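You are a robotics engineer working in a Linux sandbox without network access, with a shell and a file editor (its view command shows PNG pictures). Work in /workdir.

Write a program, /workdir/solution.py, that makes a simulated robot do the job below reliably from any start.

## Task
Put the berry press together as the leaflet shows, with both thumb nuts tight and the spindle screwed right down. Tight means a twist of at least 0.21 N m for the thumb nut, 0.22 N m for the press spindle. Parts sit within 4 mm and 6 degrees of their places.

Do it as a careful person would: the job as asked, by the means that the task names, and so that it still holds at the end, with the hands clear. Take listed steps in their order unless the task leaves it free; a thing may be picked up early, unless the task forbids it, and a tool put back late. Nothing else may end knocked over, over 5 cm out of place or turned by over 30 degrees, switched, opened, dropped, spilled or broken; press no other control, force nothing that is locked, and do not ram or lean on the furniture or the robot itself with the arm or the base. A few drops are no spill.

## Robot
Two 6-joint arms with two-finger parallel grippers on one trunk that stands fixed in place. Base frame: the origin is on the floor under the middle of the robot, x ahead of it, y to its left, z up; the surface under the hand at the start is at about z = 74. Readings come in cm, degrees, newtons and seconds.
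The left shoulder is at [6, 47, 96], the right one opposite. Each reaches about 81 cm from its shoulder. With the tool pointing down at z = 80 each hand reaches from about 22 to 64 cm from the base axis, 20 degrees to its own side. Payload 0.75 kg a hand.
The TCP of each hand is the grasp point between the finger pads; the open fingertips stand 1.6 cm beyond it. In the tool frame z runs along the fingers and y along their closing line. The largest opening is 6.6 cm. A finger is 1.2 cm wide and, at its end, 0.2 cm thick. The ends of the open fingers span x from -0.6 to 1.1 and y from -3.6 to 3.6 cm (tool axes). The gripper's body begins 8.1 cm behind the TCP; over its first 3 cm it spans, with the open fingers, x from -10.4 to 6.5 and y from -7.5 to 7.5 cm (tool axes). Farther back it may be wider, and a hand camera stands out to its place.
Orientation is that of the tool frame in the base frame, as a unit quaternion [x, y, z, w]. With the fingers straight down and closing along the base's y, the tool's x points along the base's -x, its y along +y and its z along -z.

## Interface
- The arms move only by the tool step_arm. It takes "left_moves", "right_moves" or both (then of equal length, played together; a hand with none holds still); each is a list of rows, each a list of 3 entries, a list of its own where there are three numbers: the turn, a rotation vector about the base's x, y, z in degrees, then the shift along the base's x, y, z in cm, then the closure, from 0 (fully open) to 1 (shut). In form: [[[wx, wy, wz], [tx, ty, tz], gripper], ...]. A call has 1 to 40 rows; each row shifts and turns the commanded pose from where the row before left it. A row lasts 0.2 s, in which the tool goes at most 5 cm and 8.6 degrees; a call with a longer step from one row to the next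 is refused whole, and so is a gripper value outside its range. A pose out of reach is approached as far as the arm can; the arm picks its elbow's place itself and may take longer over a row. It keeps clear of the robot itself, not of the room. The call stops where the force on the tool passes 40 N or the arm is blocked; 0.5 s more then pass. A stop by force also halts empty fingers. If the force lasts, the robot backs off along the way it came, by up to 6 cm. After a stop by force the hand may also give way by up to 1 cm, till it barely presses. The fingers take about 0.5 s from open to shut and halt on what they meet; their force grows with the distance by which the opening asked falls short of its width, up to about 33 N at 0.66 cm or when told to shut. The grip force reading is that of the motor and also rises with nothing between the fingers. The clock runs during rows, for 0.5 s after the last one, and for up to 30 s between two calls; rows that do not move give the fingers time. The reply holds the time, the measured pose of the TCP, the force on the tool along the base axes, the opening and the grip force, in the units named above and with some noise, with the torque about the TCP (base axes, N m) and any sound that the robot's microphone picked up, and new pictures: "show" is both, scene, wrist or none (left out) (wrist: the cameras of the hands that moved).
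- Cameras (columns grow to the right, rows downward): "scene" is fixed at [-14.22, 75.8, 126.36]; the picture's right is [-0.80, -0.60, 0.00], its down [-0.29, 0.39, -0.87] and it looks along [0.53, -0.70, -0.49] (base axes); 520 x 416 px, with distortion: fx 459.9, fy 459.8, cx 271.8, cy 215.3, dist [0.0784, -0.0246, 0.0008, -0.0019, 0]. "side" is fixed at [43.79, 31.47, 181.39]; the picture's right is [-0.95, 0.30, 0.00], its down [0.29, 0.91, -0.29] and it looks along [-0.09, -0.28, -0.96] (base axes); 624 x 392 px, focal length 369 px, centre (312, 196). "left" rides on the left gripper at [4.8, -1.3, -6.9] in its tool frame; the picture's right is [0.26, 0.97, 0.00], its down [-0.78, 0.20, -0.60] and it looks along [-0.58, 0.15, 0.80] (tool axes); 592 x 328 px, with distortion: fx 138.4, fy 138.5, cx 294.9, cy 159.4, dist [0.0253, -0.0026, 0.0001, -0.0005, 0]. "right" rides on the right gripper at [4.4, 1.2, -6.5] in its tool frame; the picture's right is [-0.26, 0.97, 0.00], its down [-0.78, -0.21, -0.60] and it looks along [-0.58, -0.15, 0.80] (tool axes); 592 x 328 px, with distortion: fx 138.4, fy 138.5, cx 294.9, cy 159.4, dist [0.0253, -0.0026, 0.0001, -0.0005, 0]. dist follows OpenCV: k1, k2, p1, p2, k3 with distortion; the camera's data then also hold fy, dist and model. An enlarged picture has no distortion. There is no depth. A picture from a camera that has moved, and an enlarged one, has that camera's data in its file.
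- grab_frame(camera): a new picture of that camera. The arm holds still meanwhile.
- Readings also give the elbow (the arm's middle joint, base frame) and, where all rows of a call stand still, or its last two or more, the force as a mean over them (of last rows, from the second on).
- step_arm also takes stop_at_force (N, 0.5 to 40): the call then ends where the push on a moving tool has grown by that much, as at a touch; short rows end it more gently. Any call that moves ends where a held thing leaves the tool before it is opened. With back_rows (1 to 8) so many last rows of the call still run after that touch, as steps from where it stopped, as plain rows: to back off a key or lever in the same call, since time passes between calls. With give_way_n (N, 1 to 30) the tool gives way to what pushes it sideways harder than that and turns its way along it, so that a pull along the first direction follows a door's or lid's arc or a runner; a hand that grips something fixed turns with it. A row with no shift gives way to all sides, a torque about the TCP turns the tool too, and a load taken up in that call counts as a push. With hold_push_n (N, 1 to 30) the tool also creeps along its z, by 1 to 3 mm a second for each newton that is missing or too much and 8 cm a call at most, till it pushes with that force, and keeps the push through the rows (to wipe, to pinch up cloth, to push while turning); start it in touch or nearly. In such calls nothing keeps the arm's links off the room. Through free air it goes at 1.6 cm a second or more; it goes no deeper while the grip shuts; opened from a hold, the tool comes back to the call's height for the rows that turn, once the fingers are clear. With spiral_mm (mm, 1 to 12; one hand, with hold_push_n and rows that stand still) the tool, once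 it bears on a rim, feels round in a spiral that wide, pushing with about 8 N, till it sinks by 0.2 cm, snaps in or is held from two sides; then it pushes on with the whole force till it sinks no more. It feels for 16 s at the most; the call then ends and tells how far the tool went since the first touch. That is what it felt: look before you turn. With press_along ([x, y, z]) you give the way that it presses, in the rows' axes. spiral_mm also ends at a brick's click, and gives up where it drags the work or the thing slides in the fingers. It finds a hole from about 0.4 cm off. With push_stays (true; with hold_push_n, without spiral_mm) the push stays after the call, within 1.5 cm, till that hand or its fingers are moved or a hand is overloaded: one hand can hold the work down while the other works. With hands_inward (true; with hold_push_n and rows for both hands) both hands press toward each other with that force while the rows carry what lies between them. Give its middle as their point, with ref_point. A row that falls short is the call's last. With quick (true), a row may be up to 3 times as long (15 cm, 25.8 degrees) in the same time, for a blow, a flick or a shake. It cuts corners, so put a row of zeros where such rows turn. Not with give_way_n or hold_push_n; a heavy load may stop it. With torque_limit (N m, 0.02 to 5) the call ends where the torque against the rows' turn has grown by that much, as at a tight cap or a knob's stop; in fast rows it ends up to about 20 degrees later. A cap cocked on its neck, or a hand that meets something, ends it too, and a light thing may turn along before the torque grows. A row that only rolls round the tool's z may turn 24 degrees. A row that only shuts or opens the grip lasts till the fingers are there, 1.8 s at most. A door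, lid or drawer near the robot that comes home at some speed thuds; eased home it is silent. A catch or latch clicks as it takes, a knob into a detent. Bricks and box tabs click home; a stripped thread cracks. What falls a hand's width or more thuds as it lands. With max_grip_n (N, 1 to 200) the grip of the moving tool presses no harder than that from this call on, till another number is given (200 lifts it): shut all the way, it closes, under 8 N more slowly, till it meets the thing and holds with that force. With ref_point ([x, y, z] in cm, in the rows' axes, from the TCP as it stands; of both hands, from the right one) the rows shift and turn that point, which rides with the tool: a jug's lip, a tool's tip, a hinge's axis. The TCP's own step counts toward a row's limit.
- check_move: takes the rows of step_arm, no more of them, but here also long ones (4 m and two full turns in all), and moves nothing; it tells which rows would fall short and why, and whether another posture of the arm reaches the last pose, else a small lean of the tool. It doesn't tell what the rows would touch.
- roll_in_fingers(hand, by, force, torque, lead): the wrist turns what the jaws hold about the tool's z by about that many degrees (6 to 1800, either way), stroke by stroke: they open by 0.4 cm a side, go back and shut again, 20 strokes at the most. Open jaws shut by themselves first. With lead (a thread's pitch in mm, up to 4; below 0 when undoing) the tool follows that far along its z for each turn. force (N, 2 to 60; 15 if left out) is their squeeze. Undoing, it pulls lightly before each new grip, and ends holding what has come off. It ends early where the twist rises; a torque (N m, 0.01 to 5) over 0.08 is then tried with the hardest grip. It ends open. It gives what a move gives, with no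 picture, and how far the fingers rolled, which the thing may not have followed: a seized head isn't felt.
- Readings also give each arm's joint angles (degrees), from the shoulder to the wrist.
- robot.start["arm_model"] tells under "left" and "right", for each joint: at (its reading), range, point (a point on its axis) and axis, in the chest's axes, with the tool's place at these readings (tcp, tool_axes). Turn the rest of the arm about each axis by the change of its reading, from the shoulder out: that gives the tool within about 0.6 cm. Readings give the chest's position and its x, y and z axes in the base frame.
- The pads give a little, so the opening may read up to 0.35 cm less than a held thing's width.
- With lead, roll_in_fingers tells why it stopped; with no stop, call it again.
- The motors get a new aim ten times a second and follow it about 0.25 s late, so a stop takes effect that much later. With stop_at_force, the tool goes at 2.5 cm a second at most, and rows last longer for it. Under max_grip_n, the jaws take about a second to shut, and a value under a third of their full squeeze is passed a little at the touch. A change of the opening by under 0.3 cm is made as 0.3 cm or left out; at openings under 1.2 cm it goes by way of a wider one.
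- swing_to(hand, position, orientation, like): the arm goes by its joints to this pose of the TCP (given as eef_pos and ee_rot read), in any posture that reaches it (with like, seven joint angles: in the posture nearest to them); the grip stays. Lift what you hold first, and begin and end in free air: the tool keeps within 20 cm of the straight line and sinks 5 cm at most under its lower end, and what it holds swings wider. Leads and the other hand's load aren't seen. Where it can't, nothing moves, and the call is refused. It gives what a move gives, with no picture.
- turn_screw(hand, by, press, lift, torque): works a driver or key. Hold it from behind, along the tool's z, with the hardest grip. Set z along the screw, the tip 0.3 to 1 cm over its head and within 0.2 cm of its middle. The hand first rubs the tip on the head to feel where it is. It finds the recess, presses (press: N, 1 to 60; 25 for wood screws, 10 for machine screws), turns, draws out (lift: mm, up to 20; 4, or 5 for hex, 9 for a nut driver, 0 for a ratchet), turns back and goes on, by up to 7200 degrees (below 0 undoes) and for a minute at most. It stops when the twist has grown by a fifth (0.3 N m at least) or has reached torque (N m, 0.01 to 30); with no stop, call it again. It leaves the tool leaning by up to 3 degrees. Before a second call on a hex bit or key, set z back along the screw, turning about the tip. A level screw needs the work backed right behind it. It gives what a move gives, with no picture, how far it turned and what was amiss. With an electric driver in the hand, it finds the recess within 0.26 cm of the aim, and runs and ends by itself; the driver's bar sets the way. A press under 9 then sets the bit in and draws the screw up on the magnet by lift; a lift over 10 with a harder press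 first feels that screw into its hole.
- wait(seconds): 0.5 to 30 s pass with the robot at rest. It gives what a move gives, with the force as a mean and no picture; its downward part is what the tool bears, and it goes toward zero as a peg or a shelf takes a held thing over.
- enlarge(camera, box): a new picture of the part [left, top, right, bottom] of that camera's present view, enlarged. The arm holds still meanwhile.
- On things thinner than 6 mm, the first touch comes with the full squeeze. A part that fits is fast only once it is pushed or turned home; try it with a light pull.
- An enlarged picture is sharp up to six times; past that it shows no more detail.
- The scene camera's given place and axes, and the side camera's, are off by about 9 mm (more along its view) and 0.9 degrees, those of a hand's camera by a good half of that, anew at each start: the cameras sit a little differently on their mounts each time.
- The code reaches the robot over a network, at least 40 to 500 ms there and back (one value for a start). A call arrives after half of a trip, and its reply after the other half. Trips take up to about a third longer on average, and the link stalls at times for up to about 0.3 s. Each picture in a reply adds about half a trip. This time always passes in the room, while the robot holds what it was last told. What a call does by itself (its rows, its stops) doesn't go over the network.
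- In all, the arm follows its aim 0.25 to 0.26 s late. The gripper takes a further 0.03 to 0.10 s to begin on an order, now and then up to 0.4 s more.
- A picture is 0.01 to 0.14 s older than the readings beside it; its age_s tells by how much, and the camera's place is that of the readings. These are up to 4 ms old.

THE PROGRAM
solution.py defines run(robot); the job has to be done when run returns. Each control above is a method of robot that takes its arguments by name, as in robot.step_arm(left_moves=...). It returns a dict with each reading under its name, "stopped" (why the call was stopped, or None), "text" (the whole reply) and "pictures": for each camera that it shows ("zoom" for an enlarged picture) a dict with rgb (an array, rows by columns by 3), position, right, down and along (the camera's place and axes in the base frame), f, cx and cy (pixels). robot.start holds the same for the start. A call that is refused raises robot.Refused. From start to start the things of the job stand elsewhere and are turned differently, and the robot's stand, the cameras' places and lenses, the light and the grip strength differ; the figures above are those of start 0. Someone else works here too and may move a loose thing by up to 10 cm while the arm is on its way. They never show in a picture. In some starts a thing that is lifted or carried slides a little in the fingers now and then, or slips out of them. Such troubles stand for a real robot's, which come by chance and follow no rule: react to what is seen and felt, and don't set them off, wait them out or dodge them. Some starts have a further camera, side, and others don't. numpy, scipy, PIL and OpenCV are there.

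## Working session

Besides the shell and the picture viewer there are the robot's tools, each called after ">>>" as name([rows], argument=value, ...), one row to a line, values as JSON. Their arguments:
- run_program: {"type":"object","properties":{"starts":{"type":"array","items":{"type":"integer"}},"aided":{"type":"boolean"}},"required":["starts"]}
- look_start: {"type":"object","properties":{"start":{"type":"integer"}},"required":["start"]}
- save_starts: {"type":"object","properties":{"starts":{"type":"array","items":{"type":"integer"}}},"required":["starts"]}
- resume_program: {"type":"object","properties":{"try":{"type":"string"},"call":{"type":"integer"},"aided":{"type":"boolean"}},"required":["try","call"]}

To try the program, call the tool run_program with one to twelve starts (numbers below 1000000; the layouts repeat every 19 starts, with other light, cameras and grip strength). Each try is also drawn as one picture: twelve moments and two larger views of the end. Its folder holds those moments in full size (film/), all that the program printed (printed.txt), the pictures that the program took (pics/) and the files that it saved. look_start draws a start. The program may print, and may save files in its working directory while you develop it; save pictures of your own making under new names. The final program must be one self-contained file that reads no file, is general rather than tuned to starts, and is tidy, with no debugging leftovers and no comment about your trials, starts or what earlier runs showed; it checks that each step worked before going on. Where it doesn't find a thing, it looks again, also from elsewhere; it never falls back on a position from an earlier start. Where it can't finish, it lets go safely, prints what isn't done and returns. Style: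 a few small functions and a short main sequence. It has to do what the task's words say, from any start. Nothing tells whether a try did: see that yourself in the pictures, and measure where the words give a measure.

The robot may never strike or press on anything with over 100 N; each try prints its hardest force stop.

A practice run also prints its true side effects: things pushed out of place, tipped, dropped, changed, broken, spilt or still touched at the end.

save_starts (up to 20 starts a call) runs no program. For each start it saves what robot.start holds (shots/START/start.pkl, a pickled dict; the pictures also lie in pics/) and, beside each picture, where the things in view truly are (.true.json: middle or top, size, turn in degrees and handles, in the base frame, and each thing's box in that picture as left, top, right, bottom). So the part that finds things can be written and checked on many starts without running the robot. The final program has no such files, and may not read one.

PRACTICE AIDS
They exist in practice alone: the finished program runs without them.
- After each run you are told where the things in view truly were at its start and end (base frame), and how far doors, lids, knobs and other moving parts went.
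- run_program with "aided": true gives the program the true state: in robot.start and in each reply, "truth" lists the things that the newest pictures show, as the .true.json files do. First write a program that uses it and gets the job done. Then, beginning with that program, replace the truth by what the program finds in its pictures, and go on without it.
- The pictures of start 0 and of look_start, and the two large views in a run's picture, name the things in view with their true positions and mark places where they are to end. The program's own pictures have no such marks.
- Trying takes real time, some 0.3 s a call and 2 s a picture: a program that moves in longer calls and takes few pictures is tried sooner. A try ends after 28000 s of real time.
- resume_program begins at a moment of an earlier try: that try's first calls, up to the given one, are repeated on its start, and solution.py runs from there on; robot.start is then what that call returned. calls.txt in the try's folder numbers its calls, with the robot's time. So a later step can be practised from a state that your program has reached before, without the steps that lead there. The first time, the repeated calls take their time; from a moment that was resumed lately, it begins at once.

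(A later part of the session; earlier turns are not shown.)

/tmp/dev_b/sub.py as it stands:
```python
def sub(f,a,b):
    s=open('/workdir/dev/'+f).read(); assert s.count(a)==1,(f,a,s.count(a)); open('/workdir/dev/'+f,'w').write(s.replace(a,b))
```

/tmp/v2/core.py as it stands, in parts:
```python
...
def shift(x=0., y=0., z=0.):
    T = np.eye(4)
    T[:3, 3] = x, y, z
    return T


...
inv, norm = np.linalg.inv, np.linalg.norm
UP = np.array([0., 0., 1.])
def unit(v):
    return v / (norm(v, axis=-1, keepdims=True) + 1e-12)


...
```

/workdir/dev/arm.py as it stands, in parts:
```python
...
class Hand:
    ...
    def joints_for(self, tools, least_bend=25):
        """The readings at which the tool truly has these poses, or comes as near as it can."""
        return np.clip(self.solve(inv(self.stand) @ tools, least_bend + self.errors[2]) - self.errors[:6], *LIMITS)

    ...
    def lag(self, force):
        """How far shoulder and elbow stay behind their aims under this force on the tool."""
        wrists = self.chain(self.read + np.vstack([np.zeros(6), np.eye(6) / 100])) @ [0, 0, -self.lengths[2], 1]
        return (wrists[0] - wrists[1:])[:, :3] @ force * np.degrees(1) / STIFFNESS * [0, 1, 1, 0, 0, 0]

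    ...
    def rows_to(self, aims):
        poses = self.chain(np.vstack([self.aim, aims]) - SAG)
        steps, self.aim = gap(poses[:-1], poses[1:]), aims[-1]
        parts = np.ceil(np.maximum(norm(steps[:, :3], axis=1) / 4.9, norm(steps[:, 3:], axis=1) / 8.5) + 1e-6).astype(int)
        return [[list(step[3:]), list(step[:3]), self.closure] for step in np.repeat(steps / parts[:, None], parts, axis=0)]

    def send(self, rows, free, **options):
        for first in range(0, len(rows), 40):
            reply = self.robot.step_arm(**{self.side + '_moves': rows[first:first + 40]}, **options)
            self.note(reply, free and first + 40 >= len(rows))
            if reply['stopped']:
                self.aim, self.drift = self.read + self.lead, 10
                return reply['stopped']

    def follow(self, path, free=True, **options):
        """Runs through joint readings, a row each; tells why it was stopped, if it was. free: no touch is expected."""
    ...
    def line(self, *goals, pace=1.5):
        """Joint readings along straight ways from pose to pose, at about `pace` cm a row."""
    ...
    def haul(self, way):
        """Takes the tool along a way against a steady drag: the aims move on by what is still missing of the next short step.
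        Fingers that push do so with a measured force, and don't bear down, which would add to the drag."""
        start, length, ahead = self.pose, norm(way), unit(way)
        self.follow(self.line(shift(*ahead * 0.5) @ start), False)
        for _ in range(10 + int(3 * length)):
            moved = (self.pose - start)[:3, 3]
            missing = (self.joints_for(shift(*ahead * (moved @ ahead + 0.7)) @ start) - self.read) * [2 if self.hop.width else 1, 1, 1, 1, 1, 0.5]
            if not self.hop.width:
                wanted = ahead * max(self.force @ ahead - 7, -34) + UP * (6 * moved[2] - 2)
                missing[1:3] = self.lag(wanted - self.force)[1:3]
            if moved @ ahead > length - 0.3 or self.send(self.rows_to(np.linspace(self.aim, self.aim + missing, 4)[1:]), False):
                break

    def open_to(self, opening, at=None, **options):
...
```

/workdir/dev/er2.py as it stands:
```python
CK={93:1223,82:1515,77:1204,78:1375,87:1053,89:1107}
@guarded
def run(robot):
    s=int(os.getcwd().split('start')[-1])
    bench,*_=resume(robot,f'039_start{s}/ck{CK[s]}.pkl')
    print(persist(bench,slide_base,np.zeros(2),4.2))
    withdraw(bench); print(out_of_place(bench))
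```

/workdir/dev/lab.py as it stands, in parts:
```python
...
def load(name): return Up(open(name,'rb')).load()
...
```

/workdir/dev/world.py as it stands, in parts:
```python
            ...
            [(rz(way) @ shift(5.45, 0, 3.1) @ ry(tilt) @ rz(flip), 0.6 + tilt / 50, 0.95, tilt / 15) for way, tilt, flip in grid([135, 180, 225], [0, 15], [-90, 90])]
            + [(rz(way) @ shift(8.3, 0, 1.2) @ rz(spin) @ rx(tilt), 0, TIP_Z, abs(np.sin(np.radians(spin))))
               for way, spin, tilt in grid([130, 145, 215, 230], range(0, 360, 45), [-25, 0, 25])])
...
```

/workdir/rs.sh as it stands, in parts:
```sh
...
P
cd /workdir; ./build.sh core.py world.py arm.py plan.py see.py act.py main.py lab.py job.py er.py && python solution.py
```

>>> resume_program(try="039_start93", call=1223, aided=true)

```text
start 93: the program ran to its end; ended at 2371 s after 263 calls; force stops 0; side effects: none; picture: runs/040_start93/film.png
truly, at the start (base frame, cm): oak stave middle [47.5, 19.0, 79.3], turned -90.0 degrees; oak stave middle [47.5, 24.5, 79.3], turned -90.0 degrees; oak stave middle [47.5, 30.0, 79.3], turned -90.0 degrees; oak stave middle [47.5, 35.5, 79.3], turned -90.0 degrees; oak stave middle [54.5, 19.0, 79.3], turned -90.0 degrees; oak stave middle [54.5, 24.5, 79.3], turned -90.0 degrees; oak stave middle [54.5, 30.0, 79.3], turned -90.0 degrees; oak stave middle [54.5, 35.5, 79.3], turned -90.0 degrees; basket hoop middle [50.5, -18.5, 76.0], turned -90.0 degrees; press ram middle [41.9, -39.1, 79.5], turned -27.0 degrees; press beam middle [33.6, 17.6, 75.6], turned 92.0 degrees; hollow post middle [62.5, 22.0, 80.7], turned -90.0 degrees; hollow post middle [62.5, 30.0, 80.7], turned -90.0 degrees; thumb nut middle [34.9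, -18.5, 75.2], turned -136.0 degrees; thumb nut middle [38.9, -28.7, 76.0], turned -99.0 degrees; press spindle middle [60.0, -31.0, 78.9], turned -90.0 degrees
truly, at the end (base frame, cm): oak stave middle [47.0, 0.6, 81.3], turned -180.0 degrees; oak stave middle [48.4, 3.7, 81.3], turned -45.0 degrees; oak stave middle [48.3, -2.6, 81.3], turned -135.0 degrees; oak stave middle [51.4, -3.9, 81.3], turned 90.0 degrees; oak stave middle [54.6, -2.6, 81.3], turned -45.0 degrees; oak stave middle [54.6, 3.7, 81.3], turned -135.0 degrees; oak stave middle [51.4, 5.1, 81.3], turned -90.0 degrees; oak stave middle [56.0, 0.6, 81.3], turned -180.0 degrees; basket hoop middle [51.5, 0.6, 84.4], turned -87.0 degrees; press ram middle [51.3, 0.6, 81.9], turned 91.0 degrees; press beam middle [51.5, 0.5, 89.2], turned -90.0 degrees; hollow post middle [51.5, 9.1, 82.7], turned -142.0 degrees; hollow post middle [51.5, -8.1, 82.7], turned -128.0 degrees; thumb nut middle [51.5, 9.2, 91.0], turned 68.0 degrees; thumb nut middle [51.5, -8.0, 91.0], turned -97.0 degrees; press spindle middle [51.5, 0.5, 90.7], turned -116.0 degrees
True
[]
```

```bash
cd /workdir; grep -E "PLAN|DONE|FAILED|MISHAP|HAUL|STOPPED|send" runs/040_start93/log.txt | cut -c1-150 | head -150
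```

```text
[1223 0s] PLAN base [-15.02   4.86   8.21] left 0.0 tilt 26>26 to [-8.91  3.1   0.01] [-53.  45.  92.  35.  25.  43.]
[1229 2019s]    send [-23.44  11.95  10.09] F [-4.2  5.4  2.5] 0.84
[1230 2020s]    send [-23.42  12.13  10.  ] F [ 1.2 -3.1 -0. ] 0.84
[1233 2026s]    send [-20.18   9.61   2.84] F [-4.5  6.1  3. ] 0.0
[1234 2027s]    send [-20.07   9.5    3.06] F [-5.   6.3 -1.4] 0.0
[1235 2028s]    send [-20.07   9.47   3.07] F [-10.2   9.4   5.7] 0.0
[1236 2030s]    send [-20.1    9.44   3.09] F [-15.2  17.8  -1.5] 0.0
[1237 2031s]    send [-20.32   8.94   3.19] F [-18.7  14.8   3.2] 0.0
[1238 2032s]    send [-19.17   8.26   3.94] F [-11.8   9.1  -1.5] 0.0
[1239 2033s]    send [-18.27   9.02   4.03] F [-8.4  9.1  2.7] 0.0
[1240 2034s]    send [-18.05   9.26   3.7 ] F [-4.1  5.7  3.8] 0.0
[1241 2035s]    send [-18.21   9.08   3.71] F [-3.1  9.4  2.5] 0.0
[1242 2036s]    send [-18.28   9.01   3.71] F [-7.9 17.3  7.6] 0.0
[1243 2038s]    send [-18.26   8.99   3.71] F [-9.  18.3  6.9] 0.0
[1244 2039s]    send [-18.97   6.95   4.28] F [-6.1 11.9 -0.9] 0.0
[1245 2040s]    send [-18.71   7.31   3.9 ] F [-4.3  7.1  2.1] 0.0
[1246 2041s]    send [-18.41   7.92   3.55] F [-4.8  5.9  4.1] 0.0
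[1247 2042s]    send [-17.91   7.98   3.62] F [-7.8  7.4  3.9] 0.0
[1248 2043s]    send [-17.91   7.94   3.6 ] F [-14.8  15.9   3.9] 0.0
[1249 2044s]    send [-17.9    7.92   3.59] F [-16.2  20.2   6.5] 0.0
[1250 2046s]    send [-17.89   7.87   3.59] F [-18.7  19.8   3.6] 0.0
[1251 2047s]    send [-17.14   6.8    4.29] F [-13.2  11.4  -2. ] 0.0
[1251 2047s] HAUL [ 3.9  -3.13 -0.  ] [ 3.66 -3.21  1.62 -1.97 -1.15  0.11] F [-13.2  11.4  -2. ] 0.0
[1256 2051s] PLAN base [-13.29   2.37   8.19] left 0.0 tilt 37>37 to [-7.01  1.45 -0.01] [ -57.   51.   86.   60.   38. -106.]
[1261 2064s]    send [-18.47   8.27  10.72] F [-3.6  7.2  2.5] 0.79
[1264 2069s]    send [-18.04   7.86   2.91] F [-4.1  7.2  3.1] 0.0
[1265 2070s]    send [-17.93   7.8    3.02] F [-5.9  7.  -0.9] 0.0
[1266 2071s]    send [-17.92   7.78   3.06] F [-7.  11.1 -0.7] 0.0
[1267 2072s]    send [-17.81   7.86   3.2 ] F [-14.8  14.2   4. ] 0.0
[1268 2074s]    send [-17.63   7.52   3.39] F [-19.2  21.6   4.9] 0.0
[1269 2075s]    send [-17.32   7.21   3.67] F [-21.1  19.2   5.3] 0.0
[1270 2076s]    send [-16.75   6.57   4.31] F [-13.1  12.   -0.6] 0.0
[1271 2077s]    send [-16.73   6.63   4.31] F [-8.3  8.   2.1] 0.0
[1272 2078s]    send [-16.36   7.01   3.96] F [-7.2  8.5  5.1] 0.0
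[1273 2079s]    send [-16.35   7.     3.96] F [-10.4  10.    6.1] 0.0
[1274 2081s]    send [-16.33   6.98   3.94] F [-15.7  19.4   8.1] 0.0
[1275 2082s]    send [-16.32   6.96   3.93] F [-21.2  23.2   6.5] 0.0
[1276 2083s]    send [-16.1    6.55   4.08] F [-16.4  22.1   2.5] 0.0
[1277 2084s]    send [-16.09   6.53   4.05] F [-20.5  27.3   9.1] 0.0
[1278 2085s]    send [-16.09   6.52   4.06] F [-15.6  22.6   2. ] 0.0
[1279 2086s]    send [-16.15   6.48   4.  ] F [-17.8  26.7   7.6] 0.0
[1280 2088s]    send [-16.15   6.44   3.95] F [-16.8  21.6   6.1] 0.0
[1281 2089s]    send [-16.11   6.41   3.96] F [-22.   28.3   6.6] 0.0
[1282 2090s]    send [-16.07   6.36   3.96] F [-20.8  27.4   5.4] 0.0
[1283 2091s]    send [-16.53   5.41   4.03] F [-16.7  19.2   1.5] 0.0
[1284 2092s]    send [-16.52   5.4    4.04] F [-14.   14.7   3.2] 0.0
[1285 2093s]    send [-16.32   5.59   3.97] F [-15.4  15.2   4.9] 0.0
[1286 2094s]    send [-16.29   5.56   3.95] F [-21.7  18.2  10.7] 0.0
[1287 2096s]    send [-14.36   5.92   4.57] F [-8.3  6.4 -5.1] 0.0
[1288 2097s]    send [-14.06   6.29   3.97] F [-4.3  7.4  9.4] 0.0
[1288 2097s] HAUL [ 3.59 -3.48 -0.  ] [ 4.39 -2.05  1.29 -0.04 -0.92  0.78] F [-4.3  7.4  9.4] 0.0
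[1293 2101s] PLAN base [-10.98   1.22   8.2 ] left 0.0 tilt 29>29 to [-4.64  0.57 -0.  ] [-51.  50.  82.  31.  26.   7.]
[1298 2113s]    send [-20.32   5.72  10.  ] F [-3.8  6.6  1.9] 0.79
[1300 2117s]    send [-16.89   6.22   2.75] F [ 2.5 -5.1 -1.6] 0.79
[1302 2119s]    send [-16.33   5.92   2.86] F [-5.4  7.1  3.2] 0.0
[1303 2120s]    send [-16.33   5.91   3.05] F [-7.5  8.5 -1.2] 0.0
[1304 2122s]    send [-16.34   5.84   3.08] F [-10.2  10.4   1.5] 0.0
[1305 2123s]    send [-16.37   5.74   3.07] F [-17.7  17.    2.4] 0.0
[1306 2124s]    send [-16.35   5.63   3.1 ] F [-22.1  22.   -0.2] 0.0
[1307 2125s]    send [-15.44   4.79   3.98] F [-11.3   7.5   0.7] 0.0
[1308 2126s]    send [-14.64   5.55   4.03] F [-7.6  8.3  0.9] 0.0
[1309 2127s]    send [-14.62   5.81   3.77] F [-3.6  6.5  3.2] 0.0
[1310 2128s]    send [-14.8    5.55   3.76] F [-3.9 10.3  4.5] 0.0
[1311 2130s]    send [-15.21   4.98   3.76] F [-7.3 11.5  4.6] 0.0
[1312 2131s]    send [-15.21   4.95   3.74] F [-10.4  14.9   3.9] 0.0
[1313 2132s]    send [-15.21   4.92   3.73] F [-13.6  14.    7.7] 0.0
[1314 2133s]    send [-15.21   4.91   3.73] F [-20.1  26.    1.1] 0.0
[1315 2134s]    send [-15.07   4.72   3.8 ] F [-19.4  21.2   6.2] 0.0
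[1316 2135s]    send [-15.05   4.69   3.8 ] F [-22.1  23.9   1.5] 0.0
[1317 2136s]    send [-15.03   4.69   3.79] F [-20.5  20.7   5.6] 0.0
[1318 2138s]    send [-14.94   4.78   3.8 ] F [-23.   23.9   3.4] 0.0
[1319 2139s]    send [-14.93   4.77   3.79] F [-22.7  22.8   7. ] 0.0
[1320 2140s]    send [-14.62   4.78   3.86] F [-20.5  19.9   1.5] 0.0
[1321 2141s]    send [-14.56   4.82   3.85] F [-22.9  22.7   4.9] 0.0
[1322 2142s]    send [-14.42   4.88   3.8 ] F [-19.9  18.9   3. ] 0.0
[1323 2144s]    send [-14.38   4.96   3.8 ] F [-19.7  21.6   5.4] 0.0
[1324 2145s]    send [-14.35   4.93   3.8 ] F [-21.2  21.7   4.4] 0.0
[1325 2146s]    send [-14.25   4.83   3.87] F [-19.3  21.5   5.7] 0.0
[1326 2147s]    send [-13.76   4.07   4.54] F [-12.2  14.    1.3] 0.0
[1326 2147s] HAUL [ 4.01 -2.98 -0.  ] [ 3.15 -2.15  1.79 -1.5  -0.89  0.12] F [-12.2  14.    1.3] 0.0
[1331 2152s] PLAN base [-9.6  -0.19  8.21] right 0.0 tilt 37>37 to [-3.22 -0.06  0.01] [ 54.  58.  70. -45.  39.  81.]
[1338 2169s]    send [-14.06  -6.58  10.85] F [0.6 1.2 3.6] 0.84
[1341 2175s]    send [-13.84  -6.09   3.17] F [-10.  -13.2   7.1] 0.0
[1342 2176s]    send [-13.47  -5.63   3.84] F [-5.3 -5.1 -2.3] 0.0
[1343 2177s]    send [-13.    -5.92   3.9 ] F [-3.3 -6.5  1.8] 0.0
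[1344 2178s]    send [-13.    -5.94   3.85] F [-5.3 -9.7  4.4] 0.0
[1345 2179s]    send [-13.08  -5.49   3.98] F [-2.7 -4.1  2.6] 0.0
[1346 2180s]    send [-13.2   -5.43   3.92] F [-5.1 -9.5  2.9] 0.0
[1347 2182s]    send [-13.08  -5.39   3.92] F [-4.8 -9.1  2.3] 0.0
[1348 2183s]    send [-12.96  -5.33   3.84] F [-5.7 -7.   4. ] 0.0
[1349 2184s]    send [-12.82  -5.27   3.91] F [ -8.2 -12.4   3.9] 0.0
[1350 2185s]    send [-12.81  -5.24   3.91] F [-11.1 -13.9   6.3] 0.0
[1351 2186s]    send [-12.79  -5.21   3.91] F [-18.8 -24.3   4. ] 0.0
[1352 2187s]    send [-12.76  -5.13   3.94] F [-21.4 -24.2   4.3] 0.0
[1353 2188s]    send [-12.3   -4.86   4.13] F [-14.2 -18.5   1.9] 0.0
[1354 2190s]    send [-12.29  -4.86   4.14] F [-12.6 -19.    3.5] 0.0
[1355 2191s]    send [-12.29  -4.85   4.15] F [-11.2 -16.7   4.2] 0.0
[1356 2192s]    send [-12.28  -4.84   4.09] F [-13.  -18.9   6.7] 0.0
[1357 2193s]    send [-12.24  -4.79   4.11] F [-17.6 -22.    5. ] 0.0
[1358 2194s]    send [-12.24  -4.77   4.1 ] F [-22.6 -28.9   6.5] 0.0
[1359 2195s]    send [-12.23  -4.76   4.09] F [-18.9 -24.3   5.7] 0.0
[1360 2197s]    send [-11.98  -4.35   4.24] F [-14.7 -20.2   1. ] 0.0
[1361 2198s]    send [-11.96  -4.34   4.26] F [-14.5 -21.7   5.9] 0.0
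[1362 2199s]    send [-11.95  -4.33   4.24] F [-15.  -22.2   6.4] 0.0
[1363 2200s]    send [-11.97  -4.31   4.22] F [-18.4 -25.9   4.2] 0.0
[1364 2201s]    send [-11.96  -4.3    4.22] F [-19.  -28.6   8.1] 0.0
[1365 2202s]    send [-11.95  -4.28   4.21] F [-20.3 -25.7   5.5] 0.0
[1365 2202s] HAUL [ 3.26  3.79 -0.  ] [ 2.1   2.26  1.31  0.18 -0.02 -0.36] F [-20.3 -25.7   5.5] 0.0
[1370 2207s] PLAN base [-8.53  1.02  8.2 ] left 0.0 tilt 37>37 to [-2.2   0.33 -0.  ] [-53.  55.  77.  56.  37.  85.]
[1376 2226s]    send [-13.9    7.2   10.39] F [-4.6  7.4  2.8] 0.79
[1379 2232s]    send [-13.66   6.72   2.62] F [-5.1  7.1  3.8] 0.0
[1380 2233s]    send [-13.53   6.59   2.85] F [-7.1  8.3  0.5] 0.0
[1381 2234s]    send [-13.4    6.47   3.01] F [-10.7  12.7   1.9] 0.0
[1382 2235s]    send [-13.32   6.4    3.11] F [-13.6  12.1   3. ] 0.0
[1383 2236s]    send [-13.08   6.19   3.41] F [-19.2  19.2   3.3] 0.0
[1384 2237s]    send [-12.61   5.74   3.83] F [-11.3   9.1   0. ] 0.0
[1385 2238s]    send [-12.6    5.73   3.85] F [-12.9  12.    4.3] 0.0
[1386 2240s]    send [-12.56   5.78   3.84] F [-11.9  12.6   2.5] 0.0
[1387 2241s]    send [-12.4    5.91   3.47] F [-11.2  12.2   6.3] 0.0
[1388 2242s]    send [-12.38   5.87   3.45] F [-16.8  15.5   4.7] 0.0
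[1389 2243s]    send [-12.38   5.86   3.45] F [-24.8  27.5   4.3] 0.0
[1390 2244s]    send [-12.22   5.79   3.49] F [-19.3  19.    2.9] 0.0
[1391 2246s]    send [-12.21   5.79   3.5 ] F [-21.8  22.9   4. ] 0.0
[1392 2247s]    send [-12.13   5.74   3.53] F [-18.7  20.6   2.7] 0.0
[1393 2248s]    send [-12.11   5.72   3.54] F [-22.   27.    4.2] 0.0
[1394 2249s]    send [-12.11   5.72   3.53] F [-19.3  24.2   3.7] 0.0
[1395 2250s]    send [-12.09   5.7    3.54] F [-22.3  27.9   5.6] 0.0
[1396 2252s]    send [-12.     5.64   3.59] F [-19.6  23.8   3.1] 0.0
[1397 2253s]    send [-11.99   5.62   3.58] F [-19.6  24.    5.8] 0.0
[1398 2254s]    send [-11.99   5.61   3.58] F [-18.8  24.3   4.2] 0.0
[1399 2255s]    send [-11.97   5.6    3.58] F [-21.6  31.4   5.2] 0.0
[1400 2256s]    send [-11.93   5.5    3.64] F [-13.9  20.7   1.9] 0.0
[1401 2257s]    send [-11.91   5.49   3.63] F [-20.8  28.9   7.4] 0.0
[1402 2258s]    send [-11.91   5.48   3.63] F [-18.9  27.    4.8] 0.0
[1403 2260s]    send [-11.99   5.42   3.6 ] F [-19.7  29.3   3.7] 0.0
[1403 2260s] HAUL [ 3.48 -3.59 -0.  ] [ 1.91 -1.68  1.12 -0.09  0.21  0.29] F [-19.7  29.3   3.7] 0.0
[1408 2264s] PLAN base [-8.04  0.6   8.21] left 0.0 tilt 37>37 to [-1.69  0.16  0.  ] [-53.  56.  75.  55.  36.  86.]
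[1413 2273s]    send [-13.68   6.92  10.25] F [ 0.1 -0.7  3.2] 0.79
[1414 2274s]    send [-13.53   6.86  10.35] F [-2.6  3.5  0.4] 0.79
[1416 2278s]    send [-13.45   6.86   2.31] F [ 1.6 -2.6 -0.2] 0.79
[1418 2280s]    send [-13.08   6.64   2.41] F [-5.   8.2  3.2] 0.0
[1419 2282s]    send [-12.71   6.61   2.79] F [-2.2  3.8 -2.9] 0.0
[1420 2283s]    send [-12.41   6.65   2.92] F [-5.1  8.3  1.9] 0.0
[1421 2284s]    send [-11.98   6.71   3.16] F [-5.3  7.5  2. ] 0.0
[1422 2285s]    send [-11.86   6.59   3.34] F [-7.2 14.2  4.2] 0.0
[1423 2286s]    send [-11.86   6.52   3.47] F [-11.6  19.5   8.6] 0.0
[1424 2287s]    send [-13.2    4.19   3.87] F [-5.4  6.7 -3.2] 0.0
[1425 2288s]    send [-12.9    4.5    3.88] F [-6.8  3.9  3.6] 0.0
[1426 2290s]    send [-11.33   6.12   3.55] F [-5.2  6.2  3.4] 0.0
[1427 2291s]    send [-11.24   6.16   3.54] F [-7.9 10.5  5.8] 0.0
```

```bash
cd /workdir/dev && python - <<'E'
from sub import sub
sub('arm.py','''        Fingers that push do so with a measured force, and don't bear down, which would add to the drag."""
        start, length, ahead = self.pose, norm(way), unit(way)
        self.follow(self.line(shift(*ahead * 0.5) @ start), False)
        for _ in range(10 + int(3 * length)):
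            moved = (self.pose - start)[:3, 3]
            missing = (self.joints_for(shift(*ahead * (moved @ ahead + 0.7)) @ start) - self.read) * [2 if self.hop.width else 1, 1, 1, 1, 1, 0.5]
            if not self.hop.width:
                wanted = ahead * max(self.force @ ahead - 7, -34) + UP * (6 * moved[2] - 2)
                missing[1:3] = self.lag(wanted - self.force)[1:3]
            if moved @ ahead > length - 0.3 or self.send(self.rows_to(np.linspace(self.aim, self.aim + missing, 4)[1:]), False):
                break
''','''        Fingers that push do so with a level, measured force; that makes them climb, so they are set down anew now and then."""
        start, length, ahead, pushing = self.pose, norm(way), unit(way), not self.hop.width
        self.follow(self.line(shift(*ahead * 0.5) @ start), False)
        for _ in range(10 + int(length * (5 if pushing else 2))):
            moved = (self.pose - start)[:3, 3]
            if moved @ ahead > length - 0.3:
                break
            if pushing and moved[2] > 0.6:
                self.follow(self.line(shift(*ahead * (moved @ ahead - 0.7)) @ start), False)
                continue
            missing = (self.joints_for(shift(*ahead * (moved @ ahead + 0.7)) @ start) - self.read) * [1 if pushing else 2, 1, 1, 1, 1, 0.5]
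            if pushing:
                missing[1:3] = self.lag(ahead * max(self.force @ ahead - 8, -34) + UP * (3 + 6 * moved[2]) - self.force)[1:3]
            if self.send(self.rows_to(np.linspace(self.aim, self.aim + missing, 4)[1:]), False):
                break
''')
sub('world.py','shift(8.3, 0, 1.2)','shift(8.3, 0, 1)')
E
cd /workdir; ./build.sh core.py world.py arm.py plan.py see.py act.py main.py lab.py job.py er2.py && python solution.py && echo ok
```

```text
ok
```

>>> resume_program(try="039_start93", call=1223, aided=true)

```text
start 93: the program ran to its end; ended at 2407 s after 280 calls; force stops 1, the hardest at 40 N; side effects: none; picture: runs/041_start93/film.png
truly, at the start (base frame, cm): oak stave middle [47.5, 19.0, 79.3], turned -90.0 degrees; oak stave middle [47.5, 24.5, 79.3], turned -90.0 degrees; oak stave middle [47.5, 30.0, 79.3], turned -90.0 degrees; oak stave middle [47.5, 35.5, 79.3], turned -90.0 degrees; oak stave middle [54.5, 19.0, 79.3], turned -90.0 degrees; oak stave middle [54.5, 24.5, 79.3], turned -90.0 degrees; oak stave middle [54.5, 30.0, 79.3], turned -90.0 degrees; oak stave middle [54.5, 35.5, 79.3], turned -90.0 degrees; basket hoop middle [50.5, -18.5, 76.0], turned -90.0 degrees; press ram middle [41.9, -39.1, 79.5], turned -27.0 degrees; press beam middle [33.6, 17.6, 75.6], turned 92.0 degrees; hollow post middle [62.5, 22.0, 80.7], turned -90.0 degrees; hollow post middle [62.5, 30.0, 80.7], turned -90.0 degrees; thumb nut middle [34.9, -18.5, 75.2], turned -136.0 degrees; thumb nut middle [38.9, -28.7, 76.0], turned -99.0 degrees; press spindle middle [60.0, -31.0, 78.9], turned -90.0 degrees
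truly, at the end (base frame, cm): oak stave middle [47.1, 2.6, 81.3], turned 176.0 degrees; oak stave middle [48.5, 5.5, 81.3], turned -49.0 degrees; oak stave middle [48.1, -0.5, 81.3], turned -139.0 degrees; oak stave middle [51.0, -2.0, 81.3], turned 86.0 degrees; oak stave middle [54.1, -0.9, 81.3], turned -49.0 degrees; oak stave middle [54.6, 5.2, 81.3], turned -139.0 degrees; oak stave middle [51.6, 6.7, 81.3], turned -95.0 degrees; oak stave middle [55.6, 2.1, 81.3], turned 176.0 degrees; basket hoop middle [52.0, 2.1, 84.0], turned -97.0 degrees; press ram middle [51.1, 2.2, 81.9], turned 88.0 degrees; press beam middle [51.4, 2.2, 89.2], turned -94.0 degrees; hollow post middle [51.9, 10.9, 82.7], turned -146.0 degrees; hollow post middle [50.8, -6.3, 82.7], turned -132.0 degrees; thumb nut middle [51.9, 10.9, 91.0], turned 64.0 degrees; thumb nut middle [50.8, -6.3, 91.0], turned -101.0 degrees; press spindle middle [51.4, 2.2, 90.7], turned -119.0 degrees
True
['hoop']
```

```bash
cd /workdir; grep -E "PLAN|DONE|FAILED|MISHAP|HAUL|STOPPED|send" runs/041_start93/log.txt | cut -c1-130 | head -110;  grep -E "PLAN|DONE|FAILED|MISHAP|HAUL|STOPPED" runs/041_start93/log.txt | cut -c1-130
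```

```text
[1223 0s] PLAN base [-15.02   4.86   8.21] left 0.0 tilt 26>26 to [-8.91  3.1   0.01] [-53.  45.  92.  35.  25.  43.]
[1229 2019s]    send [-23.47  12.01   9.86] F [-4.3  5.4  2.5] 0.84
[1231 2023s]    send [-20.73  10.05   2.51] F [-3.3  5.8  2.6] 0.84
[1233 2026s]    send [-20.49   9.72   2.54] F [-4.3  6.5  2.3] 0.0
[1234 2027s]    send [-20.23   9.71   2.6 ] F [-4.5  6.4  2.8] 0.0
[1235 2028s]    send [-20.06   9.57   2.65] F [-6.   8.5  2.2] 0.0
[1236 2029s]    send [-20.03   9.55   2.59] F [-7.1  8.4  3.3] 0.0
[1237 2030s]    send [-20.02   9.52   2.54] F [-13.4  15.4   6. ] 0.0
[1238 2032s]    send [-20.03   9.49   2.52] F [-18.7  19.9   5. ] 0.0
[1239 2033s]    send [-19.78   9.08   2.69] F [-18.8  19.2   1.9] 0.0
[1240 2034s]    send [-19.75   9.06   2.7 ] F [-23.2  23.9   2.4] 0.0
[1241 2035s]    send [-19.68   9.03   2.71] F [-23.1  22.8   6.3] 0.0
[1242 2036s]    send [-19.67   9.02   2.71] F [-22.3  20.6   1.1] 0.0
[1243 2037s]    send [-19.65   9.01   2.71] F [-24.7  22.    7.1] 0.0
[1244 2038s]    send [-19.6    8.98   2.74] F [-24.4  19.1   2.7] 0.0
[1245 2040s]    send [-18.74   8.97   3.01] F [-13.5  10.5  -1.5] 0.0
[1246 2041s]    send [-17.78   9.24   2.87] F [-11.9  12.6   4.9] 0.0
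[1247 2042s]    send [-17.81   9.18   2.84] F [-8.5 13.5  3.7] 0.0
[1248 2043s]    send [-18.2    8.64   2.9 ] F [-6.4  9.5  4.5] 0.0
[1249 2044s]    send [-18.52   8.18   2.89] F [-7.9 11.6  4.7] 0.0
[1250 2045s]    send [-18.58   8.04   2.82] F [-14.1  18.4   5.5] 0.0
[1251 2047s]    send [-18.57   7.99   2.78] F [-21.1  23.3   9.2] 0.0
[1252 2048s]    send [-17.73   6.72   3.68] F [-1.4 -0.3 -2.6] 0.0
[1254 2050s]    send [-17.4    7.08   3.54] F [ 0.1  2.3 12.2] 0.0
[1255 2052s]    send [-17.4    7.08   3.54] F [ 1.  -0.  12.3] 0.0
[1256 2053s]    send [-17.4    7.08   3.54] F [ 1.4 -0.4 12.3] 0.0
[1257 2054s]    send [-17.4    7.08   3.54] F [ 1.3 -0.3 12.7] 0.0
[1258 2055s]    send [-17.4    7.08   3.54] F [ 1.1 -0.3 12.5] 0.0
[1259 2056s]    send [-17.4    7.08   3.54] F [ 1.1 -0.4 12.6] 0.0
[1260 2058s]    send [-17.4    7.08   3.54] F [ 1.1 -0.6 12.5] 0.0
[1261 2059s]    send [-17.4    7.08   3.54] F [ 1.2 -0.3 12.6] 0.0
[1262 2060s]    send [-17.39   7.08   3.54] F [ 0.9 -0.5 12.6] 0.0
[1263 2061s]    send [-17.4    7.08   3.54] F [ 2.1 -1.5 12.8] 0.0
[1264 2062s]    send [-17.4    7.08   3.54] F [ 1.6 -0.8 12.7] 0.0
[1265 2063s]    send [-17.4    7.08   3.54] F [ 1.4 -0.7 12.7] 0.0
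[1266 2064s]    send [-17.4    7.08   3.54] F [ 1.  -0.6 12.6] 0.0
[1267 2066s]    send [-17.4    7.08   3.54] F [ 1.2 -0.8 12.8] 0.0
[1267 2066s] HAUL [ 3.9  -3.13 -0.  ] [ 3.44 -3.01  1.03 -1.23 -1.12 -0.43] F [ 1.2 -0.8 12.8] 0.0
[1272 2070s] PLAN base [-12.41   3.45   8.19] left 0.0 tilt 38>38 to [-6.23  1.83 -0.01] [-58.  51.  85.  59.  39.  72.]
[1280 2090s]    send [-17.7    8.56   2.34] F [-4.   7.4  3. ] 0.0
[1281 2092s]    send [-17.62   8.59   2.32] F [-6.   8.   1.6] 0.0
[1282 2093s]    send [-17.55   8.64   2.32] F [-5.8  9.8  4.4] 0.0
[1283 2094s]    send [-17.52   8.6    2.31] F [-12.7  16.    4.5] 0.0
[1284 2095s]    send [-17.51   8.58   2.3 ] F [-19.4  22.6   5. ] 0.0
[1285 2096s]    send [-17.36   8.51   2.34] F [-20.   22.8   2.5] 0.0
[1286 2097s]    send [-17.01   8.16   2.5 ] F [-15.1  18.8   1.5] 0.0
[1287 2098s]    send [-17.     8.16   2.53] F [-15.6  21.    2.8] 0.0
[1288 2100s]    send [-16.99   8.14   2.52] F [-16.4  21.6   4.3] 0.0
[1289 2101s]    send [-16.99   8.1    2.52] F [-19.5  22.9   6.5] 0.0
[1290 2102s]    send [-16.3    7.69   2.94] F [-14.   17.5   4.2] 0.0
[1291 2103s]    send [-17.     7.86   2.44] F [ 1.3 -1.9  3.1] 0.0
[1292 2104s]    send [-17.1    8.05   2.12] F [-4.   6.7  2.4] 0.0
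[1293 2106s]    send [-16.92   7.93   2.28] F [-4.6  7.2  3.1] 0.0
[1294 2107s]    send [-16.51   7.76   2.66] F [-3.7  6.1  2.6] 0.0
[1295 2108s]    send [-16.49   7.79   2.4 ] F [-5.8  7.6  4.6] 0.0
[1296 2109s]    send [-16.48   7.76   2.35] F [-7.8 10.1  3.1] 0.0
[1297 2110s]    send [-16.47   7.73   2.35] F [-11.9  18.    4.9] 0.0
[1298 2111s]    send [-16.46   7.71   2.38] F [-19.2  24.2   3.3] 0.0
[1299 2112s]    send [-16.21   7.51   2.44] F [-16.7  18.4   4.6] 0.0
[1300 2114s]    send [-16.21   7.49   2.45] F [-21.1  30.2   3.8] 0.0
[1301 2115s]    send [-16.2    7.48   2.46] F [-16.3  19.4   4.4] 0.0
[1302 2116s]    send [-16.2    7.47   2.46] F [-19.6  25.7   0.5] 0.0
[1303 2117s]    send [-16.16   7.43   2.45] F [-21.2  27.7   8.7] 0.0
[1304 2118s]    send [-16.15   7.43   2.45] F [-19.3  23.3   0.7] 0.0
[1305 2120s]    send [-16.14   7.42   2.44] F [-19.   22.3   6.3] 0.0
[1306 2121s]    send [-16.13   7.4    2.44] F [-22.   25.6   4.3] 0.0
[1307 2122s]    send [-16.02   7.27   2.51] F [-17.2  21.4   2. ] 0.0
[1308 2123s]    send [-16.     7.26   2.51] F [-21.7  27.4   5.8] 0.0
[1309 2124s]    send [-15.99   7.25   2.51] F [-19.1  23.8   3.5] 0.0
[1310 2125s]    send [-16.     7.25   2.52] F [-18.2  23.8   2.5] 0.0
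[1311 2127s]    send [-15.98   7.23   2.52] F [-21.1  26.5   8.2] 0.0
[1312 2128s]    send [-15.9    7.13   2.55] F [-17.7  21.8   0.6] 0.0
[1313 2129s]    send [-15.34   7.4    2.56] F [-19.7  27.1   7.2] 0.0
[1314 2130s]    send [-15.34   7.4    2.56] F [-14.4  21.7   3.5] 0.0
[1314 2130s] HAUL [ 3.72 -3.34 -0.  ] [ 2.82 -1.5   0.32  0.56 -0.01  0.5 ] F [-14.4  21.7   3.5] 0.0
[1319 2134s] PLAN base [-10.89   1.83   8.21] left 0.0 tilt 37>37 to [-4.59  0.79  0.  ] [-57.  55.  79.  56.  41.  77.]
[1327 2148s]    send [-16.45   7.02   2.15] F [-4.4  6.4  4.3] 0.0
[1328 2149s]    send [-16.34   6.84   2.27] F [-4.5  7.1  2.3] 0.0
[1329 2150s]    send [-16.11   6.95   2.39] F [-3.3  6.3  3. ] 0.0
[1330 2151s]    send [-16.02   6.96   2.28] F [-5.7  9.5  3.7] 0.0
[1331 2152s]    send [-16.     6.97   2.23] F [-11.4  16.5   5. ] 0.0
[1332 2154s]    send [-15.98   6.94   2.22] F [-16.9  21.4   8.3] 0.0
[1333 2155s]    send [-15.53   6.1    2.69] F [-10.8  15.1   2.6] 0.0
[1334 2156s]    send [-16.     6.49   2.04] F [ 1.3 -1.3  2.8] 0.0
[1335 2157s]    send [-16.16   6.87   1.92] F [-3.1  7.9  2.5] 0.0
[1336 2158s]    send [-15.98   6.59   2.21] F [-3.6  6.   2.1] 0.0
[1337 2160s]    send [-15.72   6.25   2.36] F [-5.   7.3  2.9] 0.0
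[1338 2161s]    send [-15.49   6.41   2.33] F [-4.   6.8  4.3] 0.0
[1339 2162s]    send [-15.34   6.05   2.52] F [-4.2  6.6  2.4] 0.0
[1340 2163s]    send [-15.33   6.17   2.25] F [-4.1  6.3  3.1] 0.0
[1341 2164s]    send [-15.15   6.17   2.29] F [-5.6  8.6  4. ] 0.0
[1342 2165s]    send [-15.13   6.15   2.29] F [-8.2 12.5  3.4] 0.0
[1343 2167s]    send [-15.11   6.12   2.25] F [-12.9  17.4   7.7] 0.0
[1344 2168s]    send [-15.1    6.09   2.21] F [-19.4  25.    4. ] 0.0
[1345 2169s]    send [-14.76   5.45   2.52] F [-11.6  15.9  -0.8] 0.0
[1346 2170s]    send [-14.75   5.45   2.41] F [-11.9  16.5   5.7] 0.0
[1347 2171s]    send [-14.75   5.43   2.4 ] F [-9.5 15.5  2.3] 0.0
[1348 2172s]    send [-14.75   5.42   2.4 ] F [-10.4  14.3   4.2] 0.0
[1349 2174s]    send [-14.73   5.4    2.39] F [-14.2  16.8   6.6] 0.0
[1350 2175s]    send [-14.7    5.33   2.41] F [-16.2  16.9   3.5] 0.0
[1351 2176s] STOPPED stopped in row 3 (left hand): the force on the tool passed its limit at 40 N (the readings are from after the
[1351 2176s]    send [-14.29   5.08   2.44] F [ 3.1 -6.  -1.6] 0.0
[1351 2176s] HAUL [ 3.76 -3.3  -0.  ] [ 2.6  -2.16  0.37 -0.33 -0.04  0.32] F [ 3.1 -6.  -1.6] 0.0
[1356 2181s] PLAN base [-8.87 -0.37  8.2 ] right 0.0 tilt 37>37 to [-2.52 -0.17  0.  ] [ 55.  61.  63. -43.  46.  86.]
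[1363 2201s]    send [-14.23  -6.15  10.6 ] F [0.4 2.7 3.7] 0.84
[1366 2207s]    send [-13.96  -5.64   2.69] F [ -6.7 -10.7   3.3] 0.0
[1367 2208s]    send [-13.85  -5.76   2.7 ] F [-4.7 -7.3  2.6] 0.0
[1368 2209s]    send [-13.76  -5.82   2.78] F [-7.5 -9.9  3. ] 0.0
[1369 2210s]    send [-13.75  -5.79   2.77] F [ -9.9 -10.4   4.9] 0.0
[1370 2211s]    send [-13.75  -5.79   2.76] F [-18.7 -22.6   4.8] 0.0
[1223 0s] PLAN base [-15.02   4.86   8.21] left 0.0 tilt 26>26 to [-8.91  3.1   0.01] [-53.  45.  92.  35.  25.  43.]
[1267 2066s] HAUL [ 3.9  -3.13 -0.  ] [ 3.44 -3.01  1.03 -1.23 -1.12 -0.43] F [ 1.2 -0.8 12.8] 0.0
[1272 2070s] PLAN base [-12.41   3.45   8.19] left 0.0 tilt 38>38 to [-6.23  1.83 -0.01] [-58.  51.  85.  59.  39.  72.]
[1314 2130s] HAUL [ 3.72 -3.34 -0.  ] [ 2.82 -1.5   0.32  0.56 -0.01  0.5 ] F [-14.4  21.7   3.5] 0.0
[1319 2134s] PLAN base [-10.89   1.83   8.21] left 0.0 tilt 37>37 to [-4.59  0.79  0.  ] [-57.  55.  79.  56.  41.  77.]
[1351 2176s] STOPPED stopped in row 3 (left hand): the force on the tool passed its limit at 40 N (the readings are from after the
[1351 2176s] HAUL [ 3.76 -3.3  -0.  ] [ 2.6  -2.16  0.37 -0.33 -0.04  0.32] F [ 3.1 -6.  -1.6] 0.0
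[1356 2181s] PLAN base [-8.87 -0.37  8.2 ] right 0.0 tilt 37>37 to [-2.52 -0.17  0.  ] [ 55.  61.  63. -43.  46.  86.]
[1400 2250s] HAUL [ 3.73  3.33 -0.  ] [ 3.36  0.61  1.23  0.36 -1.62 -1.21] F [ -4.2 -12.3  14.8] 0.0
[1405 2255s] PLAN base [-8.11  0.29  8.2 ] left 0.0 tilt 29>29 to [-1.75  0.04 -0.  ] [-47.  53.  76.  23.  26.  22.]
[1448 2323s] HAUL [ 3.81 -3.24 -0.  ] [ 3.17 -1.46  1.11 -0.83 -0.9   0.75] F [-1.   5.2 10.3] 0.0
[1453 2327s] PLAN base [-6.69 -0.63  8.19] right 0.0 tilt 37>37 to [-0.37 -0.05 -0.01] [ 53.  64.  59. -42.  47.  82.]
[1496 2390s] HAUL [ 3.71  3.35 -0.  ] [ 4.41  0.33  1.14 -1.17 -1.12 -1.13] F [-11.3 -15.3   9.2] 0.0
[1501 2394s] DONE slide_base  mishaps 0 cpu 46 rss 278
```

```bash
cd /workdir && cat m.sh; ls runs/041_start93/ov runs/041_start93/film; python - <<'E'
import pickle,glob
for f in sorted(glob.glob('runs/041_start93/st/*.truth')):
    T=pickle.load(open(f,'rb')); T=T['things'] if isinstance(T,dict) else T
    h=[t for t in T if t['name']=='basket hoop']; b=[t for t in T if t['name']=='press beam']
    print(f[-10:-6],[(t['centre'],t['tilt'],t['yaw']) for t in h+b])
E
grep -E "SOUND" runs/041_start93/log.txt | cut -c1-200
```

```text
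#!/bin/bash
# m.sh run pattern cols [scale] : montage of overlays
python - "$@" <<'P'
import sys,glob,cv2; sys.path.insert(0,'/workdir/dev'); from ld import mont
fs=[]
for p in sys.argv[2].split(','): fs+=sorted(glob.glob(f'/workdir/runs/{sys.argv[1]}/ov/{p.zfill(4) if p.isdigit() else p}.jpg'))
print([f.split('/')[-1][:-4] for f in fs]); mont([cv2.imread(f) for f in fs],int(sys.argv[3]),rgb=False,s=float(sys.argv[4]) if len(sys.argv)>4 else 1)
P
runs/041_start93/film:
00_2005s.png
01_2005s.png
02_2111s.png
03_2111s.png
04_2111s.png
05_2223s.png
06_2223s.png
07_2342s.png
08_2342s.png
09_2342s.png
10_2407s.png
11_2407s.png

runs/041_start93/ov:
1228.jpg
1272.jpg
1276.jpg
1319.jpg
1323.jpg
1356.jpg
1362.jpg
1405.jpg
1410.jpg
1453.jpg
1458.jpg
1501.jpg
1228 [([41.3, 6.7, 84.4], 0, -94.0), ([41.4, 6.7, 89.2], 0, -94.0)]
1272 [([44.4, 5.0, 84.0], 19, -100.0), ([44.0, 5.2, 89.2], 0, -99.0)]
1276 [([44.4, 5.0, 84.0], 19, -100.0), ([44.0, 5.2, 89.2], 0, -99.0)]
1319 [([45.9, 3.3, 84.0], 19, -99.0), ([45.6, 3.5, 89.2], 0, -98.0)]
1323 [([45.9, 3.3, 84.0], 19, -99.0), ([45.6, 3.5, 89.2], 0, -98.0)]
1356 [([48.0, 1.2, 84.0], 19, -97.0), ([47.6, 1.3, 89.2], 0, -97.0)]
1362 [([48.0, 1.2, 84.0], 19, -97.0), ([47.6, 1.3, 89.2], 0, -97.0)]
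1405 [([49.0, 1.9, 84.1], 24, -99.0), ([48.4, 2.0, 89.2], 0, -96.0)]
1410 [([49.0, 1.9, 84.1], 24, -99.0), ([48.4, 2.0, 89.2], 0, -96.0)]
1453 [([50.2, 1.0, 84.0], 20, -99.0), ([49.8, 1.1, 89.2], 0, -96.0)]
1458 [([50.2, 1.0, 84.0], 20, -99.0), ([49.8, 1.1, 89.2], 0, -96.0)]
1501 [([52.0, 2.1, 84.0], 23, -97.0), ([51.4, 2.2, 89.2], 0, -94.0)]
```

View /workdir/runs/041_start93/film.png

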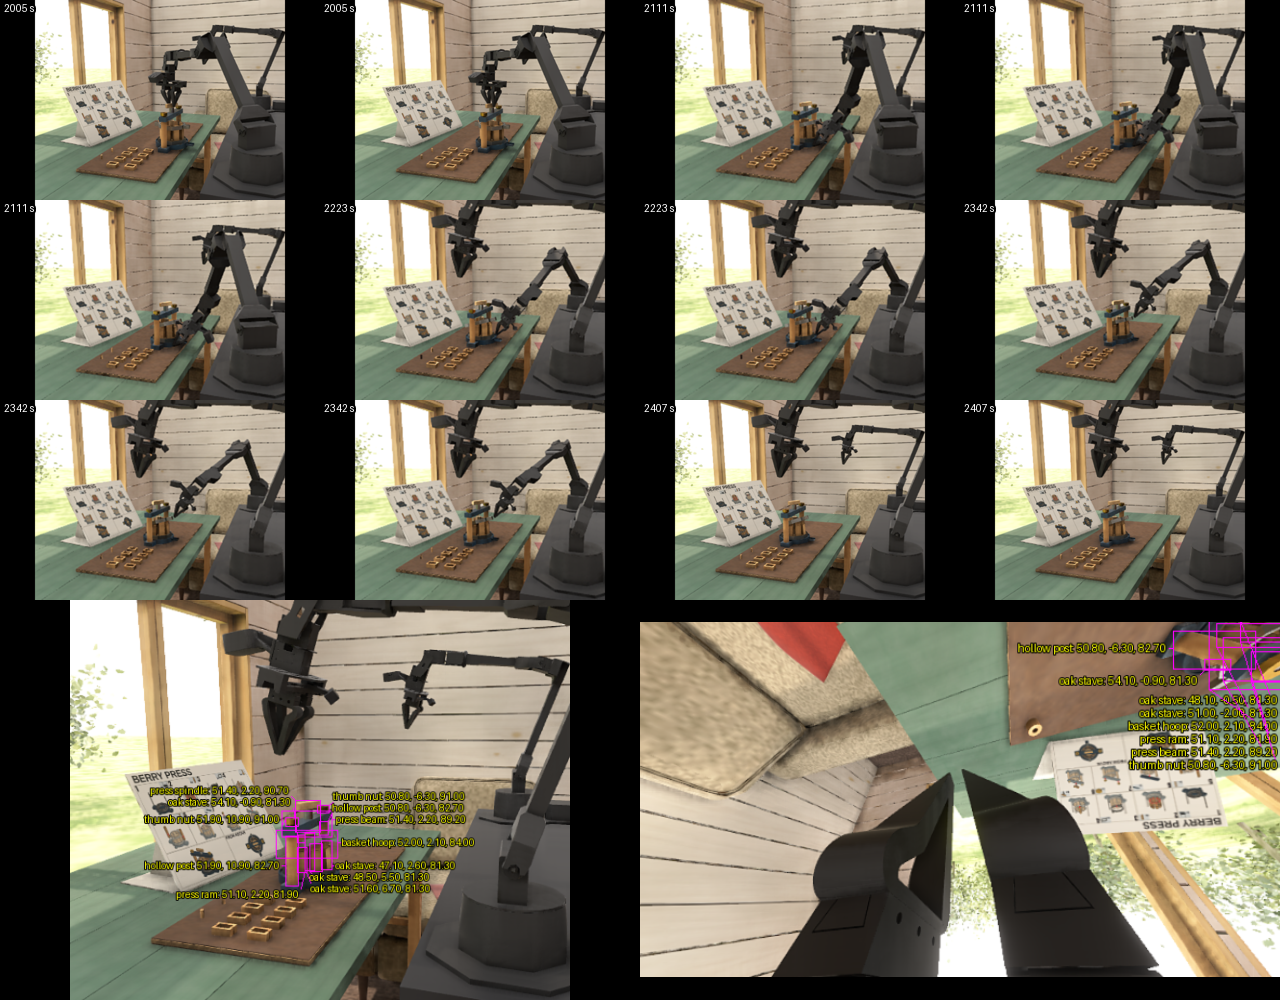

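```bash
cd /workdir; python - <<'E'
import json,glob
for f in sorted(glob.glob('start0/pics/*.true.json'))[:1]+sorted(glob.glob('shots/14/pics/*scene*.true.json'))[:1]:
    T=json.load(open(f)); print(f, type(T), list(T)[:5] if isinstance(T,dict) else '')
    for t in (T['things'] if isinstance(T,dict) else T):
        if t['name']!='oak stave': print('  ',json.dumps(t)[:260])
E
ls runs | tr '\n' ' '
```

```text
shots/14/pics/000_scene.true.json <class 'dict'> ['time_s', 'things']
   {"name": "basket hoop", "centre": [50.5, -18.5, 76.0], "size": [10.9, 16.2, 1.6], "yaw": -90.0, "tilt": 0, "foot_top_z": [75.2, 76.8], "box": [267, 224, 346, 253]}
   {"name": "press ram", "centre": [48.1, -33.8, 79.9], "size": [6.4, 6.4, 9.5], "yaw": 150.0, "tilt": 0, "foot_top_z": [75.2, 84.7], "box": [327, 176, 356, 224]}
   {"name": "press beam", "centre": [36.7, 15.2, 76.2], "size": [20.4, 3.2, 2.0], "yaw": -84.0, "tilt": 0, "foot_top_z": [75.2, 77.2], "box": [268, 296, 334, 391]}
   {"name": "hollow post", "centre": [62.5, 22.0, 80.7], "size": [2.4, 2.4, 11.0], "yaw": -90.0, "tilt": 0, "foot_top_z": [75.2, 86.2], "box": [105, 251, 129, 328]}
   {"name": "hollow post", "centre": [62.5, 30.0, 80.7], "size": [2.4, 2.4, 11.0], "yaw": -90.0, "tilt": 0, "foot_top_z": [75.2, 86.2], "box": [59, 274, 89, 359]}
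   {"name": "thumb nut", "centre": [34.7, -19.8, 75.0], "size": [2.9, 2.9, 1.6], "yaw": -93.0, "tilt": 23, "foot_top_z": [73.5, 76.5], "box": [378, 246, 395, 260]}
   {"name": "thumb nut", "centre": [36.6, -30.5, 76.0], "size": [2.9, 2.9, 1.6], "yaw": -132.0, "tilt": 0, "foot_top_z": [75.2, 76.8], "box": [383, 223, 397, 234]}
   {"name": "press spindle", "centre": [65.7, -27.4, 76.6], "size": [6.4, 2.2, 7.0], "yaw": 122.0, "tilt": 112, "foot_top_z": [73.7, 79.4], "box": [241, 203, 272, 222]}
002_start3 003_start3 004_start1 004_start14 004_start8 005_start8 006_start8 007_start1 007_start8 008_start1 008_start8 009_start1 009_start17 009_start4 010_start14 010_start17 010_start4 010_start7 011_start1 012_start1 013_start1 013_start16 013_start3 014_start1 014_start16 014_start3 015_start3 016_start16 016_start3 017_start3 018_start3 019_start15 019_start3 020_start15 021_start15 022_start15 023_start15 024_start15 025_start15 026_start15 027_start1 027_start14 027_start17 027_start6 028_start14 029_start14 030_start1 030_start14 030_start2 030_start3 030_start4 030_start9 031_start1 032_start1 033_start1 034_start19 034_start21 034_start23 034_start24 034_start25 034_start26 034_start28 034_start30 034_start31 034_start35 034_start36 034_start37 035_start23 036_start23 036_start28 036_start36 037_start41 037_start46 037_start47 037_start50 037_start52 037_start54 037_start55 037_start56 038_start57 038_start59 038_start61 038_start63 038_start66 038_start67 038_start70 038_start72 039_start76 039_start77 039_start78 039_start80 039_start82 039_start86 039_start87 039_start89 039_start91 039_start93 040_start93 041_start93 
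```

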